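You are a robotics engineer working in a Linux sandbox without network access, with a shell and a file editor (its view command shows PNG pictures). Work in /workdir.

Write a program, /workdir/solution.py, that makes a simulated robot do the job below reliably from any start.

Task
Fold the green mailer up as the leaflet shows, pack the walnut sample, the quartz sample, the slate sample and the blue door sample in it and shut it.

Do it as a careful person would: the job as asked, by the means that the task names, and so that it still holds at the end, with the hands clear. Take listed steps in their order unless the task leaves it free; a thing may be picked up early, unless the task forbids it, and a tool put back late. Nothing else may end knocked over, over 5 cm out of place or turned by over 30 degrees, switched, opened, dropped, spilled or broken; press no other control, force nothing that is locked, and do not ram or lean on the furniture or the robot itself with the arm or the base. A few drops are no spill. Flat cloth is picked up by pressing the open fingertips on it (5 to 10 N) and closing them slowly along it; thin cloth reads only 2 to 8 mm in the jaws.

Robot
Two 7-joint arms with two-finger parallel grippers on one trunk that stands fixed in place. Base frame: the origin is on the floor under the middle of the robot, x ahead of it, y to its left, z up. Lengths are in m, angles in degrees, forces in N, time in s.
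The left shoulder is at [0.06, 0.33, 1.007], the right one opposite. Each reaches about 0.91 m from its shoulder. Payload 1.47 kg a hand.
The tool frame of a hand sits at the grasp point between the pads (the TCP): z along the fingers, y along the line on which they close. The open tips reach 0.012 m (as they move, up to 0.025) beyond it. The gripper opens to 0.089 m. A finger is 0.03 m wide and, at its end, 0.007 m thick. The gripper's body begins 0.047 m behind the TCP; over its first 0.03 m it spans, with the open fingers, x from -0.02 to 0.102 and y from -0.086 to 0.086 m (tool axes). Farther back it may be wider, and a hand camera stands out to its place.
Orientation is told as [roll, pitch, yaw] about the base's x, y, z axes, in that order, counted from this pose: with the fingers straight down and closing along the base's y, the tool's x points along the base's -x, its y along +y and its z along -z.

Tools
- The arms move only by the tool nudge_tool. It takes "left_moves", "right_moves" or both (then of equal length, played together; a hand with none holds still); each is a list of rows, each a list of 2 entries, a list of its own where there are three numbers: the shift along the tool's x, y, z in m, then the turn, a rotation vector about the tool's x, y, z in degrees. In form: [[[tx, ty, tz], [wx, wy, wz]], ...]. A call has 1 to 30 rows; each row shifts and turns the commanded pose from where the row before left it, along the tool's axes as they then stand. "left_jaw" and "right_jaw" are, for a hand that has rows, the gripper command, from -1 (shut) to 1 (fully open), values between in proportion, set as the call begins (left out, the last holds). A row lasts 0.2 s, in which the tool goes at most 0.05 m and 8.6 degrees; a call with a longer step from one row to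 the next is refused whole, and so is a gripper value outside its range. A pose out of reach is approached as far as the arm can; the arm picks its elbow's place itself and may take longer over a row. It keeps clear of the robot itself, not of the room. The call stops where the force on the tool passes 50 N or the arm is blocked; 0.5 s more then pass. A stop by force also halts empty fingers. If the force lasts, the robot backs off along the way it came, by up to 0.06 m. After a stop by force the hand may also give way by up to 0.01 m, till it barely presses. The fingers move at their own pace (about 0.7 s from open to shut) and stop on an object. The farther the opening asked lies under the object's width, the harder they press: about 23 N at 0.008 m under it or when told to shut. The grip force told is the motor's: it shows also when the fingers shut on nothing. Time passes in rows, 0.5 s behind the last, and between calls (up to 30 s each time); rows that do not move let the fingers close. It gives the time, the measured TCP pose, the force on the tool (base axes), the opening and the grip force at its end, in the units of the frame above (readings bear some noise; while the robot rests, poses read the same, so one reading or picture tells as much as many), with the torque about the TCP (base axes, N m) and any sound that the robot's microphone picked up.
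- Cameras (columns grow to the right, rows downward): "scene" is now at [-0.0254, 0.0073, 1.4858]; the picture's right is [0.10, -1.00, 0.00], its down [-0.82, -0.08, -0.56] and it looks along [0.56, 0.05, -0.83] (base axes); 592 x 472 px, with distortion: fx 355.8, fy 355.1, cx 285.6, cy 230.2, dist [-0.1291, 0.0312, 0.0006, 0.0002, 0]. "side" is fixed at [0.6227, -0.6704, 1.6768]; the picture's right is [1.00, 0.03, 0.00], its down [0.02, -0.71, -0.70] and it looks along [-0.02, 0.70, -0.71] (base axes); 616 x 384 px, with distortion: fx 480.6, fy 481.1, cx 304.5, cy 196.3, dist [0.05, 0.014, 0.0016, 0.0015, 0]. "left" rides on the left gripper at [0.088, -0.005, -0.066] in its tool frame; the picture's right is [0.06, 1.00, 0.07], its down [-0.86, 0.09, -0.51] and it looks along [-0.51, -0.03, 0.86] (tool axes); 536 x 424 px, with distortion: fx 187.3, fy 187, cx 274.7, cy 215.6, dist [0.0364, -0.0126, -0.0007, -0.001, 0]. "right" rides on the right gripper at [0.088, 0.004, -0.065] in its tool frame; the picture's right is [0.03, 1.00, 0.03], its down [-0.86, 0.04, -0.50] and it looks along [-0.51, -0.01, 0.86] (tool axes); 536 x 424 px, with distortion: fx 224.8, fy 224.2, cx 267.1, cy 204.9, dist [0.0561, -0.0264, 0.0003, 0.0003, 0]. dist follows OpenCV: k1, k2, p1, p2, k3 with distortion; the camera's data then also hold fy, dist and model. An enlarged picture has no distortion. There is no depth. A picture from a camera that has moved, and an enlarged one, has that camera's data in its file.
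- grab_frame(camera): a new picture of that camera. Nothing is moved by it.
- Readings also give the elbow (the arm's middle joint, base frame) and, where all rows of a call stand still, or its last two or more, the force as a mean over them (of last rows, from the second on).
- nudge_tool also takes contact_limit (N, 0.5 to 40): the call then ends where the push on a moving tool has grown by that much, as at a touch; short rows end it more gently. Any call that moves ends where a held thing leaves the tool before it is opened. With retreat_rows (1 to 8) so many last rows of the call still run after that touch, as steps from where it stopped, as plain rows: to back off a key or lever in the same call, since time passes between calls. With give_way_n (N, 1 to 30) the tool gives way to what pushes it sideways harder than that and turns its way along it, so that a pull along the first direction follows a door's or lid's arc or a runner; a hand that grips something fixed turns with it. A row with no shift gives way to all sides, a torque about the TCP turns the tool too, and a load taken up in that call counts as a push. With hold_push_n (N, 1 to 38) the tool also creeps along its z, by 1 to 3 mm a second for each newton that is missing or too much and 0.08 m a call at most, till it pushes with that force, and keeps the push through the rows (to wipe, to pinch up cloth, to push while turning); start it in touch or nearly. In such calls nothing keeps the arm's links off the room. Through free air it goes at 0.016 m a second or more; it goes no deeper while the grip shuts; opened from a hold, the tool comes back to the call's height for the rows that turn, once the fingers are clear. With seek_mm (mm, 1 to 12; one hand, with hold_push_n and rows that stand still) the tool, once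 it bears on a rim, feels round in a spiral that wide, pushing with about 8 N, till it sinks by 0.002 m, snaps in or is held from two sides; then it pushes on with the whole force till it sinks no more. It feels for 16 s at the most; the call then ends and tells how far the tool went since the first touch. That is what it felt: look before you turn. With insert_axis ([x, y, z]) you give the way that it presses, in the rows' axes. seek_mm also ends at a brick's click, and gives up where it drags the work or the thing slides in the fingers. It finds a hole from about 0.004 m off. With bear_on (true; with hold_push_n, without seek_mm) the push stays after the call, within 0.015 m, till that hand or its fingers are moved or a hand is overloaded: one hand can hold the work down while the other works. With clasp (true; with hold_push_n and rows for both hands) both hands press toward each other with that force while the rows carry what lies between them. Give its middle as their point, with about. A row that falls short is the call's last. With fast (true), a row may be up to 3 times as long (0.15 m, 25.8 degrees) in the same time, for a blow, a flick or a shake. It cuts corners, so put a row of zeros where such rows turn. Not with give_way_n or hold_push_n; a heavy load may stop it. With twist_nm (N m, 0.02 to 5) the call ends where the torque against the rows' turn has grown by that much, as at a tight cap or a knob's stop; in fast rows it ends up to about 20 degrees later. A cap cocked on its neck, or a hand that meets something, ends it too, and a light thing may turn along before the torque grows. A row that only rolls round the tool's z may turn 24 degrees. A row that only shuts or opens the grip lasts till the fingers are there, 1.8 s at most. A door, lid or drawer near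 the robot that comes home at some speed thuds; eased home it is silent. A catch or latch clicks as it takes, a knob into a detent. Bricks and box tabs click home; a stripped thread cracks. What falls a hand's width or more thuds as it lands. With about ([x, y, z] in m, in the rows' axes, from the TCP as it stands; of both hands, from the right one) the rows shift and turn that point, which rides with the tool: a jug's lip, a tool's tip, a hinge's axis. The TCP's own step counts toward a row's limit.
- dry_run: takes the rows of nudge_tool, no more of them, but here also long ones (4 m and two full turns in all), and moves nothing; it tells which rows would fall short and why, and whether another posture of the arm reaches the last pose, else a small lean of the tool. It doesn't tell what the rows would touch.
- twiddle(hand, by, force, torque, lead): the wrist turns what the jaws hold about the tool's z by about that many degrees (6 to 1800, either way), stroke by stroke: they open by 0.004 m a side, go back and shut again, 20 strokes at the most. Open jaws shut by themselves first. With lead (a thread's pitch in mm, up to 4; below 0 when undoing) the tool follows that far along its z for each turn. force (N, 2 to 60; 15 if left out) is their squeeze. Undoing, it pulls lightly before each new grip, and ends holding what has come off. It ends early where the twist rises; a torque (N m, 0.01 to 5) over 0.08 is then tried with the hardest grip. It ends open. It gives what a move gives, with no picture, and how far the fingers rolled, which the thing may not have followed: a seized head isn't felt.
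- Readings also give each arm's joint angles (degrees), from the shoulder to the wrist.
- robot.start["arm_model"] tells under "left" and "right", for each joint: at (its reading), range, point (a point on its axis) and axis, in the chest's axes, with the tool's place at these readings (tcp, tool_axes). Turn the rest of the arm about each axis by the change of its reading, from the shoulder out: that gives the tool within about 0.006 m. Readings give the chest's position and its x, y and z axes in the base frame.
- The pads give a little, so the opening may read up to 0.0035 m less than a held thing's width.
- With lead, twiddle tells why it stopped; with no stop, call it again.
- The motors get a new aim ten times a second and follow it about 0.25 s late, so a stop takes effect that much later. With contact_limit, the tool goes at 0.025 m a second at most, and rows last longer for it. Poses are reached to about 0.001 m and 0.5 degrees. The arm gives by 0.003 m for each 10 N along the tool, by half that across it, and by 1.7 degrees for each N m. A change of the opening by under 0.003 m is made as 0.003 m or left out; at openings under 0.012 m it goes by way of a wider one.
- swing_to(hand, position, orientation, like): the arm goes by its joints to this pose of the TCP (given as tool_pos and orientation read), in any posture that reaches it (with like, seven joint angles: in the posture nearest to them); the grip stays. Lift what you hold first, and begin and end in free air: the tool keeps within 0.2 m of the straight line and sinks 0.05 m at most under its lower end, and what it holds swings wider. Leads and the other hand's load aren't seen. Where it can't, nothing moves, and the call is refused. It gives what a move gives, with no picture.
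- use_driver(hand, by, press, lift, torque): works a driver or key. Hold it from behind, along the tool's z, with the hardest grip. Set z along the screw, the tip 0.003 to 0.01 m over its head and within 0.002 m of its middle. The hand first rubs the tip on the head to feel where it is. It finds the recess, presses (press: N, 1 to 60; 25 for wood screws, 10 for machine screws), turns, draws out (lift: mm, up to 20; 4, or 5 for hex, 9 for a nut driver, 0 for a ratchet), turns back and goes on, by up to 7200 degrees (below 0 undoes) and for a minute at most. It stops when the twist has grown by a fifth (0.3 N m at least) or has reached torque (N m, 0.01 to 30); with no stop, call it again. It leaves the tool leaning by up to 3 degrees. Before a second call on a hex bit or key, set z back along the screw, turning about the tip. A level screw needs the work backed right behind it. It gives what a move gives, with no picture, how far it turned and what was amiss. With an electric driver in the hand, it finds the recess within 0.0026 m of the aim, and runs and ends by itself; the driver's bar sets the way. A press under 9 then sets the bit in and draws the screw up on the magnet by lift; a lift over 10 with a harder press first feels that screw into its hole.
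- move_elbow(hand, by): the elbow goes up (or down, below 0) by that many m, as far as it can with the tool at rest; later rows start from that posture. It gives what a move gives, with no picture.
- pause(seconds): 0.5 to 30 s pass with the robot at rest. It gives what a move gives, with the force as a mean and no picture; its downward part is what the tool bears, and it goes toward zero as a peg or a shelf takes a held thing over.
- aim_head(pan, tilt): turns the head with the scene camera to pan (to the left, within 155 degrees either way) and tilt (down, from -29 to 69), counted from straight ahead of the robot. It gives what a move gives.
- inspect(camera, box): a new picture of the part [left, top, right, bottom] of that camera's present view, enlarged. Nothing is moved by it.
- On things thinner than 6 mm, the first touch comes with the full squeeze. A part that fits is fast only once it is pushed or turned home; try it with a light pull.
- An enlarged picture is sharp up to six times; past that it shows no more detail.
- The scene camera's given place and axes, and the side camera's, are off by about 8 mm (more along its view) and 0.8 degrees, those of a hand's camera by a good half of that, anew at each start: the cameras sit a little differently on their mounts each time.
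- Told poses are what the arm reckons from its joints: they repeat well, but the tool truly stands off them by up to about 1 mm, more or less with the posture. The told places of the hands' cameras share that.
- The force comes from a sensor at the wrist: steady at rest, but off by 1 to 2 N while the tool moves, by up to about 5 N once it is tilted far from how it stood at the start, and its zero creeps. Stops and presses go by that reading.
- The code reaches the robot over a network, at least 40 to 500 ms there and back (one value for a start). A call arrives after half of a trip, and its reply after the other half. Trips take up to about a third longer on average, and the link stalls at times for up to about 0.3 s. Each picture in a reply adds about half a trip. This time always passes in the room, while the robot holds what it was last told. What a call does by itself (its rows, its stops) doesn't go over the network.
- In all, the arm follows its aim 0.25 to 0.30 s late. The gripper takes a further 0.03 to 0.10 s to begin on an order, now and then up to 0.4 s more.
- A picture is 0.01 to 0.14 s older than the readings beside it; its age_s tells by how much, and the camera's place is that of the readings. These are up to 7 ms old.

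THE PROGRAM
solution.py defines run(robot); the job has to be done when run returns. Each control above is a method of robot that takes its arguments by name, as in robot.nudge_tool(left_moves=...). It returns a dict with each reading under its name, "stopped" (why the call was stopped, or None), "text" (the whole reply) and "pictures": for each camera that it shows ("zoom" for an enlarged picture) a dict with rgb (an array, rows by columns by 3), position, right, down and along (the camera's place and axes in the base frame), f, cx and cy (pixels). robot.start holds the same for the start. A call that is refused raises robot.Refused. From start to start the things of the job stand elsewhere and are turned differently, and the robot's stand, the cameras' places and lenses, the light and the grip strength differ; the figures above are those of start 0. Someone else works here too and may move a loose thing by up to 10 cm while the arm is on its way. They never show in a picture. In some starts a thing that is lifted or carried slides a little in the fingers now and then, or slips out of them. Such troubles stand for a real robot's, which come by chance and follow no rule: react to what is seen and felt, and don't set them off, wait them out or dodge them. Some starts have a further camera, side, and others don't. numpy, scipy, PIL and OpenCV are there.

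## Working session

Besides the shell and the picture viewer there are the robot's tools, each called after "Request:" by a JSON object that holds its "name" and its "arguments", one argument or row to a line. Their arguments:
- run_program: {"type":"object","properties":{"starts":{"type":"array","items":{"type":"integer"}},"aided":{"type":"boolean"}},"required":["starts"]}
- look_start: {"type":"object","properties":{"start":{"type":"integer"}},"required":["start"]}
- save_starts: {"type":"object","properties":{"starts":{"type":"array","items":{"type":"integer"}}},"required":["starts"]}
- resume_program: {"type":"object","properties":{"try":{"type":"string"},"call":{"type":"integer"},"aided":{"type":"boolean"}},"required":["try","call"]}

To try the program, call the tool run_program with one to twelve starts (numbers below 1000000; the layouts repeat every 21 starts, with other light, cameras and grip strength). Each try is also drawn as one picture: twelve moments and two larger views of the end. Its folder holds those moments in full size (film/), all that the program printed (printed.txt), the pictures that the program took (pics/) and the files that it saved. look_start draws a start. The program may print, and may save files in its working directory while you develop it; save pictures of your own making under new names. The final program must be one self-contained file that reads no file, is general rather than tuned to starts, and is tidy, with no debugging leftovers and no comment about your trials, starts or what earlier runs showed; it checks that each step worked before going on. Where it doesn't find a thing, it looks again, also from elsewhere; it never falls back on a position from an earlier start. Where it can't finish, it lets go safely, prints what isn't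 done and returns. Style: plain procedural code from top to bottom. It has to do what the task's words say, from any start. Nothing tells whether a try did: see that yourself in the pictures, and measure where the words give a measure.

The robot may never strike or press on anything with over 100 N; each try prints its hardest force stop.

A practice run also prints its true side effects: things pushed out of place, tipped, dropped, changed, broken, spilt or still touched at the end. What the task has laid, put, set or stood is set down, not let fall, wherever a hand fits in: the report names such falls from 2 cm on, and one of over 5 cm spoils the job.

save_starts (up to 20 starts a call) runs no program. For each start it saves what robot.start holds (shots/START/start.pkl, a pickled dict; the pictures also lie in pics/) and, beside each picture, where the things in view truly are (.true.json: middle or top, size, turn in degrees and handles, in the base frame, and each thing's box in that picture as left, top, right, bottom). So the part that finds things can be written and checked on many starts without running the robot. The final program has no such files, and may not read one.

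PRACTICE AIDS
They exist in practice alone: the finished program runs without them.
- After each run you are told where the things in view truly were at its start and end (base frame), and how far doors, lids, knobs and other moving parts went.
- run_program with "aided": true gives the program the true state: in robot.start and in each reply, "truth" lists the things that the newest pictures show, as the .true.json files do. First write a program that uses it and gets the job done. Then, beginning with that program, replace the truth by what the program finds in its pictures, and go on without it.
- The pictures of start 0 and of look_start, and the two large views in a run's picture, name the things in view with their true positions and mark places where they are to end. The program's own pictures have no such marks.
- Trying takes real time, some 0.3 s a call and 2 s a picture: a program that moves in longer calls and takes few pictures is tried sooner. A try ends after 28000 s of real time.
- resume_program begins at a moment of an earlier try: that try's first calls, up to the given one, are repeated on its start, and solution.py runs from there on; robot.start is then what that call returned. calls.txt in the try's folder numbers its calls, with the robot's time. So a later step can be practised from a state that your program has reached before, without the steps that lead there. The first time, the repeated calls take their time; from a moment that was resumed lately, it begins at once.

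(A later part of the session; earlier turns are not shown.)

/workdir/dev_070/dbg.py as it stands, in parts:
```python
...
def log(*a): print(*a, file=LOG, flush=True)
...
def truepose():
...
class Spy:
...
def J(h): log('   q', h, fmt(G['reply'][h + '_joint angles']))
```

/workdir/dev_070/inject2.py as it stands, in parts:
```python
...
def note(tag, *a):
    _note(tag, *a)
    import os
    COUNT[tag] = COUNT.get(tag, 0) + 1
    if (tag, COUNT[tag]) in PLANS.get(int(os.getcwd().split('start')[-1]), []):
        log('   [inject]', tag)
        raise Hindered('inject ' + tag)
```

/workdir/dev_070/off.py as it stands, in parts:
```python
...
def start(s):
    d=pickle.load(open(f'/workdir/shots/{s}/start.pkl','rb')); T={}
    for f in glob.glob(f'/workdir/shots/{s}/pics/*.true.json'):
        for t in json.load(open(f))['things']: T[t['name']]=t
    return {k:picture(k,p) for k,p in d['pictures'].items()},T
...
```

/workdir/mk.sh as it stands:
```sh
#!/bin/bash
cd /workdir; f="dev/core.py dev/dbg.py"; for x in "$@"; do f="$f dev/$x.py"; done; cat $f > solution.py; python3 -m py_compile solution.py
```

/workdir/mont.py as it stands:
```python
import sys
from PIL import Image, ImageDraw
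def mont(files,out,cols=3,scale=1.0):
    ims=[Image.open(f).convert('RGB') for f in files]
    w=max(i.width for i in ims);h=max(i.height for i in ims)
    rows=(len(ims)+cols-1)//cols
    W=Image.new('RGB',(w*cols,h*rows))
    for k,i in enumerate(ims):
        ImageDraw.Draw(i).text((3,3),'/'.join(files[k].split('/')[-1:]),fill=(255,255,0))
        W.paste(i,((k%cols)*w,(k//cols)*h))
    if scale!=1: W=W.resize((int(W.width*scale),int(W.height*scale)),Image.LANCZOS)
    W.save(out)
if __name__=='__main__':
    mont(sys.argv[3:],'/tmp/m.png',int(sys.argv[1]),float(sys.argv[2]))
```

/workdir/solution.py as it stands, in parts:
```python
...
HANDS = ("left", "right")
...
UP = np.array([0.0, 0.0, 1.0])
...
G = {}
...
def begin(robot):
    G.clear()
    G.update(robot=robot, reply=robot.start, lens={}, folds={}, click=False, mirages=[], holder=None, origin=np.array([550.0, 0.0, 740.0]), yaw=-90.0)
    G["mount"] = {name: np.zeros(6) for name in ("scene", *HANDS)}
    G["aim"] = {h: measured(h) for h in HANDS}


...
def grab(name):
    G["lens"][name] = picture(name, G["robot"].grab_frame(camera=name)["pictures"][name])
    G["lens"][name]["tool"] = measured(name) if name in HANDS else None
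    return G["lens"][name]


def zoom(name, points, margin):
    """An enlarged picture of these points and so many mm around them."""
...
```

View /workdir/runs/070_start309/film.png

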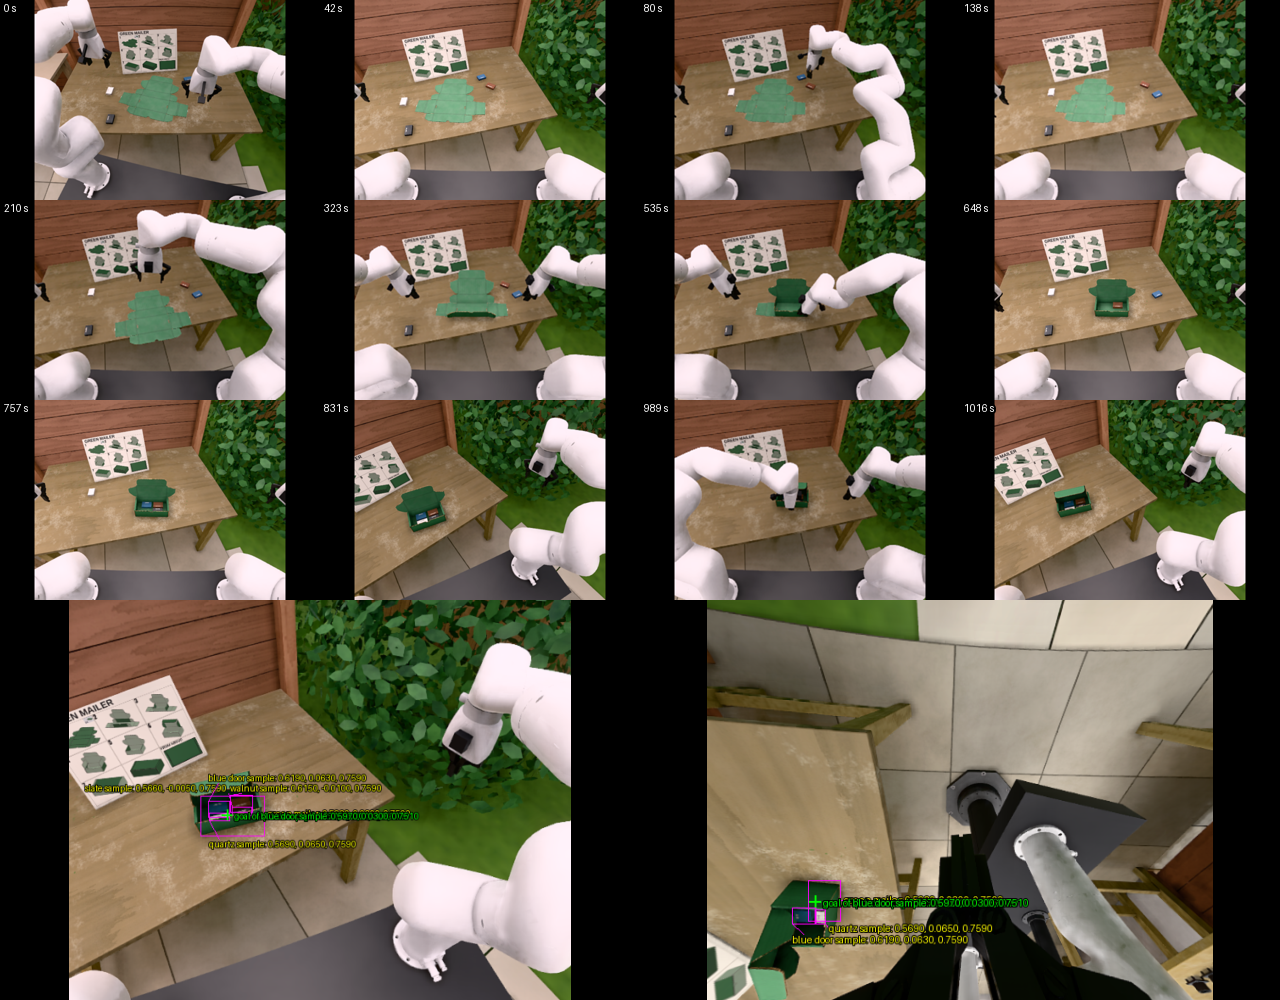

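```bash
cd /workdir && ./mk.sh model see prep fold main && cat >> solution.py <<'E'

from PIL import Image
def run(robot):
    begin(Spy(robot, 0))
    G["robot"].grab_frame(camera="scene")
    G["origin"], G["yaw"], _ = truepose()
    log(robot.start["text"].split("stops so far")[-1][-200:])
    note("now", *HANDS); J("left"); J("right")
    G["folds"].update(front=90, back=90, lid=45)
    for c in ("scene", "left", "right"):
        Image.fromarray((zoom(c, G["origin"][None] + 60 * UP, 130) if c != "left" else grab(c))["rgb"].astype(np.uint8)).save(f"now_{c}.png"); note(c)
E
```

```text
(no output)
```

Request:
{"name": "resume_program", "arguments": {
  "try": "070_start309",
  "call": 425,
  "aided": true
}}

```text
start 309: the program ran to its end; ended at 980 s after 6 calls; force stops 0; side effects: sample mailer flap is still touched; picture: runs/071_start309/film.png
truly, at the start (base frame, m): green mailer middle [0.539, 0.171, 0.75], turned -92.0 degrees; walnut sample middle [0.72, -0.092, 0.756], turned -120.0 degrees; green mailer inside top [0.543, 0.171, 0.751], turned -92.0 degrees; quartz sample middle [0.576, 0.484, 0.756], turned -173.0 degrees; slate sample middle [0.369, 0.389, 0.756], turned -170.0 degrees; blue door sample middle [0.811, -0.029, 0.756], turned -64.0 degrees; green mailer right inner wall middle [0.532, -0.02, 0.75], turned to -0.0 degrees (shut 90.0, open 0.0); green mailer right wall top middle [0.533, 0.011, 0.75], turned to -0.0 degrees (shut 90.0, open 0.0); green mailer right front ear middle [0.456, 0.056, 0.75], turned to -0.0 degrees (shut 90.0, open 0.0); green mailer right outer wall middle [0.534, 0.043, 0.75], turned to -0.0 degrees (shut 90.0, open 0.0); green mailer right back ear middle [0.614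, 0.05, 0.75], turned to 0.0 degrees (shut 90.0, open 0.0); green mailer left inner wall middle [0.546, 0.362, 0.75], turned to -0.0 degrees (shut 90.0, open 0.0); green mailer left wall top middle [0.545, 0.33, 0.75], turned to -0.0 degrees (shut 90.0, open 0.0); green mailer front wall middle [0.459, 0.174, 0.75], turned to 0.0 degrees (shut 90.0, open 0.0); green mailer left outer wall middle [0.544, 0.298, 0.75], turned to -0.0 degrees (shut 90.0, open 0.0); green mailer left front ear middle [0.464, 0.291, 0.75], turned to -0.0 degrees (shut 90.0, open 0.0)
truly, at the end (base frame, m): green mailer middle [0.597, 0.03, 0.75], turned -93.0 degrees; walnut sample middle [0.621, -0.009, 0.759], turned -92.0 degrees; green mailer inside top [0.601, 0.03, 0.751], turned -93.0 degrees; quartz sample middle [0.571, 0.068, 0.759], turned 87.0 degrees; slate sample middle [0.57, -0.004, 0.759], turned 89.0 degrees; blue door sample middle [0.625, 0.065, 0.759], turned 86.0 degrees; green mailer front wall middle [0.545, 0.033, 0.778], turned to 90.1 degrees (shut 90.0, open 0.0); green mailer tuck flap middle [0.564, 0.032, 0.866], turned to 89.7 degrees (shut 90.0, open 0.0); green mailer lid middle [0.616, 0.029, 0.845], turned to 40.7 degrees (shut 90.0, open 0.0); green mailer right front ear middle [0.563, -0.063, 0.777], turned to 89.4 degrees (shut 90.0, open 0.0); green mailer left front ear middle [0.572, 0.127, 0.777], turned to 89.4 degrees (shut 90.0, open 0.0); green mailer right lid wing middle [0.595, -0.056, 0.832], turned to 91.2 degrees (shut 90.0, open 0.0); green mailer left lid wing middle [0.604, 0.117, 0.832], turned to 89.8 degrees (shut 90.0, open 0.0); green mailer right wall top middle [0.592, -0.065, 0.807], turned to 93.6 degrees (shut 90.0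, open 0.0); green mailer left wall top middle [0.601, 0.125, 0.807], turned to 93.6 degrees (shut 90.0, open 0.0); green mailer right inner wall middle [0.593, -0.061, 0.779], turned to 85.7 degrees (shut 90.0, open 0.0)
truly, parts that move: green mailer right inner wall turns from 90 (shut) to 0 (open) degrees: -0 at the start, -0 to 109 on the way, 85.7 at the end; green mailer right wall top turns from 90 (shut) to 0 (open) degrees: -0 at the start, -0 to 94.2 on the way, 93.6 at the end; green mailer right front ear turns from 90 (shut) to 0 (open) degrees: -0 at the start, -27.9 to 145.4 on the way, 89.4 at the end; green mailer right outer wall turns from 90 (shut) to 0 (open) degrees: -0 at the start, -0 to 91.2 on the way, 89.5 at the end; green mailer right back ear turns from 90 (shut) to 0 (open) degrees: 0 at the start, -24.3 to 141.9 on the way, 89.4 at the end; green mailer left inner wall turns from 90 (shut) to 0 (open) degrees: -0 at the start, -0 to 108.3 on the way, 85.4 at the end; green mailer left wall top turns from 90 (shut) to 0 (open) degrees: -0 at the start, -0 to 99.9 on the way, 93.6 at the end; green mailer front wall turns from 90 (shut) to 0 (open) degrees: 0 at the start, -2.5 to 147 on the way, 90.1 at the end
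```

```bash
cd /workdir && cut -c1-260 runs/071_start309/log.txt; python3 mont.py 3 0.8 runs/071_start309/now_*.png; sed -n '/== shut/,$p' runs/069_start206/log.txt | head -23 | cut -c1-130
```

```text
]
left joints allow a turn about the tool's z of: [340.0, -50.0]
chest position: [0.0, -0.0, 1.0069]
chest axes: [[1.0, 0.0, 0.0001], [0.0, 1.0, 0.0], [-0.0001, 0.0, 1.0]]
head pan, tilt: [-0.1, 50.1]
#1 now l 1.0,-97.3,57.6 e 0.0,0.0,0.0 F -1.1,-2.6,4.3 w44.8 r 291.0,-94.7,149.8 e 0.0,0.0,0.0 F 0.0,-0.5,-0.4 F=90 Lfe=89 Lwg=90 Ltop=94 lid=41 Rfe=89 Rin=86 Rwg=91 Rtop=94 T=90 |0.0,0.0,0.0,0.0
   q left 12,24,24,112,-11,48,130
   q right -28,-5,30,131,22,55,80
#3 scene F=90 Lfe=89 Lwg=90 Ltop=94 lid=41 Rfe=89 Rin=86 Rwg=91 Rtop=94 T=90 |0.0,0.0,0.0,0.0
#4 left F=90 Lfe=89 Lwg=90 Ltop=94 lid=41 Rfe=89 Rin=86 Rwg=91 Rtop=94 T=90 |0.0,0.0,0.0,0.0
#6 right F=90 Lfe=89 Lwg=90 Ltop=94 lid=41 Rfe=89 Rin=86 Rwg=91 Rtop=94 T=90 |0.0,0.0,0.0,0.0
== shut the lid 545 1223.5
#548 lid l -0.2,44.1,171.4 e -0.2,-0.2,0.7 F 0.5,-0.3,0.8 w45.2 Lwg=92 Rwg=95 T=71 |0.6,-0.2,0.9,-0.5
#549 lid l -0.2,36.6,158.4 e -0.2,-0.1,0.9 F 0.5,-0.6,1.4 w45.2 Lwg=92 lid=3 Rwg=95 T=88 |0.6,-0.2,0.9,-0.5
#550 lid l -0.0,26.3,147.6 e -0.0,0.4,1.9 F 0.3,-0.1,2.4 w45.2 Lwg=92 lid=8 Rwg=95 T=97 |0.6,-0.2,0.9,-0.5
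#551 lid l -0.1,15.8,137.1 e -0.1,0.7,2.6 F 0.7,-0.1,2.7 w45.2 Lwg=92 lid=13 Rwg=95 T=103 |0.6,-0.2,0.9,-0.5
#552 lid l -0.1,7.0,127.0 e -0.1,1.4,3.9 F 1.4,0.9,4.6 w46.4 Lwg=92 lid=16 Rwg=95 T=106 |0.6,-0.2,0.9,-0.5
#553 lid l 0.2,0.7,117.5 e 0.2,1.6,4.2 F 1.1,0.5,5.4 w46.4 Lwg=92 lid=24 Rwg=95 T=109 |0.6,-0.2,0.9,-0.5
#554 lid l -0.2,-4.6,109.6 e -0.2,1.2,5.0 F 1.3,0.2,6.0 w46.4 Lwg=92 lid=31 Rwg=95 T=111 |0.6,-0.2,0.9,-0.5
#555 lid l 0.1,-8.9,100.1 e 0.1,0.9,3.5 F -0.3,-0.1,5.0 w46.8 Lwg=92 lid=39 Rwg=95 T=114 |0.6,-0.2,0.9,-0.5
#556 lid l -0.1,-12.7,91.9 e -0.1,1.1,3.1 F -0.3,-0.2,3.7 w46.4 Lwg=92 lid=47 Rwg=95 T=115 |0.6,-0.2,0.9,-0.5
#557 lid l 0.0,-16.0,85.0 e 0.0,0.8,1.7 F 0.3,1.3,2.0 w46.4 Lwg=92 lid=53 Rwg=95 T=115 |1.0,-0.2,0.9,0.0
#558 lid l -0.2,-20.0,79.7 e -0.2,0.9,1.6 F 0.0,1.4,1.6 w46.4 Lwg=92 lid=58 Rwg=95 T=112 |1.3,-0.2,0.9,0.0
#559 lid l 0.2,-21.8,75.3 e 0.2,-0.9,2.1 F 0.1,-1.9,4.4 w46.4 Lwg=92 lid=65 Rwg=95 T=106 |1.6,1.8,0.9,-0.5
   [560 nudge_tool] stopped in row 1 (left hand): the held thing left the tool; the commanded pose is now the measured one
#561 lid l 0.3,-23.8,71.0 e 0.3,-0.3,2.2 F -1.1,-0.8,3.8 w45.6 Lwg=92 lid=72 Rwg=95 T=103 |1.6,1.8,0.9,-0.5
#562 lid l 0.6,-24.9,66.6 e 0.6,0.2,2.0 F -0.8,-2.1,4.5 w45.6 Lwg=92 lid=80 Rwg=95 T=98 |1.6,1.8,0.9,-0.5
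#563 lid l 0.6,-25.5,62.7 e 0.6,0.1,1.8 F 0.7,-0.5,3.1 w45.2 Lwg=92 lid=87 Rwg=95 T=92 |1.6,1.8,0.9,-0.5
#564 lid l 0.5,-25.1,60.8 e 0.5,0.5,2.8 F 0.7,-0.5,4.0 w45.2 Lwg=92 lid=89 Rwg=95 T=91 |1.6,1.8,0.9,-0.5
#567 home l -0.1,-37.9,56.8 e -0.1,0.1,1.8 F -0.6,-1.5,3.9 Lwg=92 lid=92 Rwg=95 T=88 |1.6,1.8,0.9,-0.5
#570 check l -210.1,-0.1,99.7 e -0.1,-0.1,-0.3 F -0.4,0.5,0.4 w88.8 Lwg=92 lid=92 T=88 |1.6,1.8,0.9,-0.2
   [inject] check
HINDERED <run_path>.Hindered: inject check
#579 locate 0.86 544,7,744 -89.6 lid:132 |0.3,-0.5,0.9,-0.4
```

View /tmp/m.png

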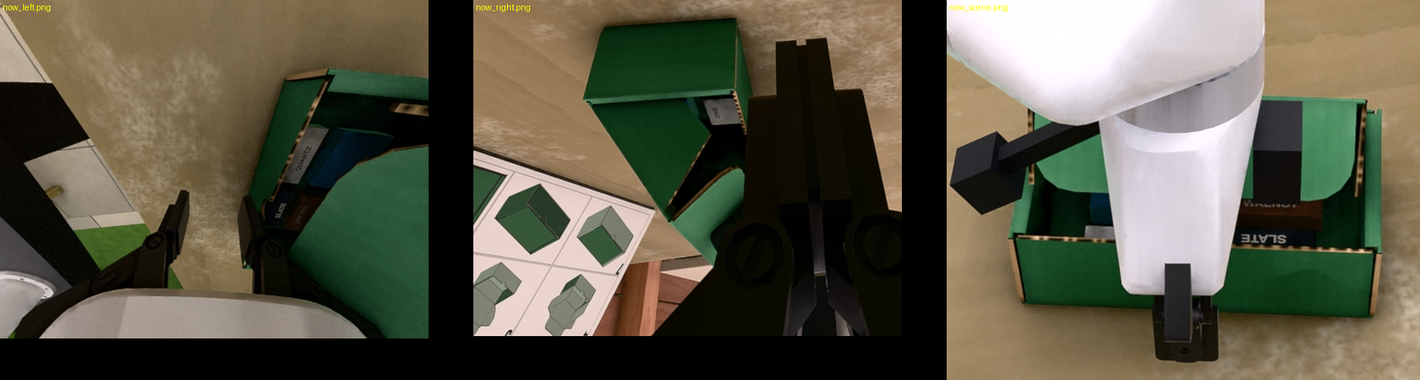

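```bash
cd /workdir && ls dev && wc -l dev/* && cat fin && cat rs && cat mk.sh && cat sub.py && cat dev/main*
```

```text
cam.py
core.py
dbg.py
drv.py
e1.py
e2.py
e3.py
e4.py
e5.py
fold.py
geo.py
head.py
inject.py
inject2.py
job.py
lib0.py
main.py
model.py
off.py
prep.py
rect.py
see.py
survey.py
t1.py
t2.py
t3.py
t4.py
x1.py
x10.py
x10e.py
x11.py
x12.py
x13.py
x14.py
x15.py
x16.py
x17.py
x2.py
x3.py
x4.py
x5.py
x6.py
x7.py
x8.py
x9.py
y1.py
    16 dev/cam.py
   134 dev/core.py
    76 dev/dbg.py
    17 dev/drv.py
    33 dev/e1.py
    14 dev/e2.py
    32 dev/e3.py
    18 dev/e4.py
    23 dev/e5.py
   514 dev/fold.py
    25 dev/geo.py
     6 dev/head.py
    19 dev/inject.py
    21 dev/inject2.py
   166 dev/job.py
   115 dev/lib0.py
    74 dev/main.py
    73 dev/model.py
    35 dev/off.py
   483 dev/prep.py
    15 dev/rect.py
   316 dev/see.py
    13 dev/survey.py
    17 dev/t1.py
    29 dev/t2.py
    22 dev/t3.py
    14 dev/t4.py
    43 dev/x1.py
    17 dev/x10.py
    18 dev/x10e.py
    17 dev/x11.py
     5 dev/x12.py
     9 dev/x13.py
    10 dev/x14.py
     8 dev/x15.py
    37 dev/x16.py
    31 dev/x17.py
    27 dev/x2.py
    33 dev/x3.py
    22 dev/x4.py
    31 dev/x5.py
    55 dev/x6.py
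    24 dev/x7.py
    27 dev/x8.py
    25 dev/x9.py
     5 dev/y1.py
  2764 total
#!/usr/bin/env python3
# fin: builds the final solution.py
import re,os,ast
os.chdir('/workdir')
src=open('dev/head.py').read()+''.join(open(f'dev/{n}.py').read() for n in 'core model see prep fold main'.split())
src='\n'.join(l for l in src.split('\n') if not re.match(r'\s*(note|log|keep|J)\(',l))
src=re.sub(r'\n{4,}','\n\n\n',src)
open('solution.py','w').write(src)
tree=ast.parse(src)
import builtins,symtable
top=symtable.symtable(src,'s','exec'); defined={s.get_name() for s in top.get_symbols() if s.is_assigned() or s.is_imported()}
used=set()
def walk(t):
    for s in t.get_symbols():
        if s.is_referenced() and (s.is_global() or t is top): used.add(s.get_name())
    for c in t.get_children(): walk(c)
walk(top)
print('undefined',used-defined-set(dir(builtins)),'unused',defined-used)
for f in ast.walk(tree):
    if isinstance(f,ast.FunctionDef):
        st={n.id for n in ast.walk(f) if isinstance(n,ast.Name) and isinstance(n.ctx,ast.Store)}|{a.arg for a in f.args.args}
        ld={n.id for n in ast.walk(f) if isinstance(n,ast.Name) and isinstance(n.ctx,ast.Load)}
        if st-ld-{'_'}: print('unused local',f.name,st-ld-{'_'})
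print(len(src.split('\n')),'lines; longest',max(map(len,src.split('\n'))))
#!/usr/bin/env python3
# rs N RUN [RUN..] -> solution.py for resumes at any "==" line of these runs, N steps on;  rs -> full run
import sys,os,glob
os.chdir('/workdir'); os.system('./mk.sh model see prep fold main drv')
if len(sys.argv)>1:
    T={}
    for r in sys.argv[2:]:
        for d in glob.glob(f'/workdir/runs/{r}*'):
            for l in open(d+'/log.txt'):
                if l.startswith('=='):
                    w=l.split(); T[float(w[-1])]=(f'{d}/{int(w[-2]):04d}_state.pkl',int(w[-2]),' '.join(w[1:-2]),int(sys.argv[1]))
    open('solution.py','a').write(f'RESUME = {T!r}\n')
#!/bin/bash
cd /workdir; f="dev/core.py dev/dbg.py"; for x in "$@"; do f="$f dev/$x.py"; done; cat $f > solution.py; python3 -m py_compile solution.py
def sub(f,a,b):
    f='/workdir/dev/'+f+'.py'; s=open(f).read(); assert s.count(a)==1,(f,a,s.count(a)); open(f,'w').write(s.replace(a,b))


# ---------------------------------------------------------------- the job

def back_off():
    """Sets down a held sample, lets go and takes both hands up and out of the way, the one that holds the mailer last."""
    for hand in sorted(HANDS, key=lambda h: h == G["holder"]):
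        if opening(hand) > 10 and G["reply"][hand + "_grasp_force"] > 8:
            move({hand: shifted(hand, [0, 0, -100])}, step=4, contact_limit=3)
        point, axes = measured(hand)
        move({hand: (point, axes)}, jaws={hand: opening(hand) + 18 * (opening(hand) > 1)}, wait=3)
        if point[2] < G["origin"][2] + 220:
            out = point - 70 * axes[:, 2] + 10 * UP
            move({hand: (out, axes)}, step=10)
            move({hand: (np.array([out[0] - 30, out[1], G["origin"][2] + 260]), axes)}, step=20)
    rest(*HANDS)


def untangle():
    """Brings an arm whose elbow or wrist has wandered back to its usual posture."""
    for hand in HANDS:
        joints = np.abs(G["reply"][hand + "_joint angles"])
        if joints[2] > 70 or joints[4] > 100:
            log("untangle")
            reach(hand, aside(hand))


def work(what, creases, step, *args):
    """Does a step again and again until its check holds. After a hindrance, the named creases are measured anew."""
    for _ in range(5):
        try:
            log("==", what, G["robot"].n, G["reply"]["time_s"]); keep("state", [])
            untangle()
            if front_stands() and not at_spot():
                bring_to_spot()
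            if step(*args):
                return
        except Hindered:
            log("HINDERED", traceback.format_exc().split("\n")[-2])
            back_off()
            locate(*creases)
    raise Unfinished("could not " + what)


STEPS = [("raise the back wall", ["back"], start_back),
         ("fold the front wall", ["front"], fold_front),
         ("fold the back wall", ["back"], finish_back),
         ("fold the left ears", ["back"], fold_ears, "left"),
         ("fold the right ears", ["back"], fold_ears, "right"),
         ("lock the right side", ["right outer"], roll_side, "right"),
         ("lock the left side", ["left outer"], roll_side, "left"),
         ("pack the samples", [], pack),
         ("fold the tuck", ["tuck"], crease_tuck),
         ("fold the left wing", ["left wing"], crease_wing, "left"),
         ("fold the right wing", ["right wing"], crease_wing, "right"),
         ("shut the lid", ["lid"], shut_lid)]


def run(robot):
    begin(robot)
    to_do = list(STEPS)
    try:
        lay_out()
        while to_do:
            work(*to_do[0])
            to_do.pop(0)
        print("The mailer is folded, packed and shut.")
    except (Unfinished, Hindered, robot.Refused) as trouble:
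        log(traceback.format_exc())
        print(f"Stopped: {trouble}. Not done: {', '.join(step[0] for step in to_do)}.")
    try:
        back_off()
    except (Hindered, robot.Refused) as trouble:
        print(f"The hands have let go, but aren't back at rest: {trouble}.")
```

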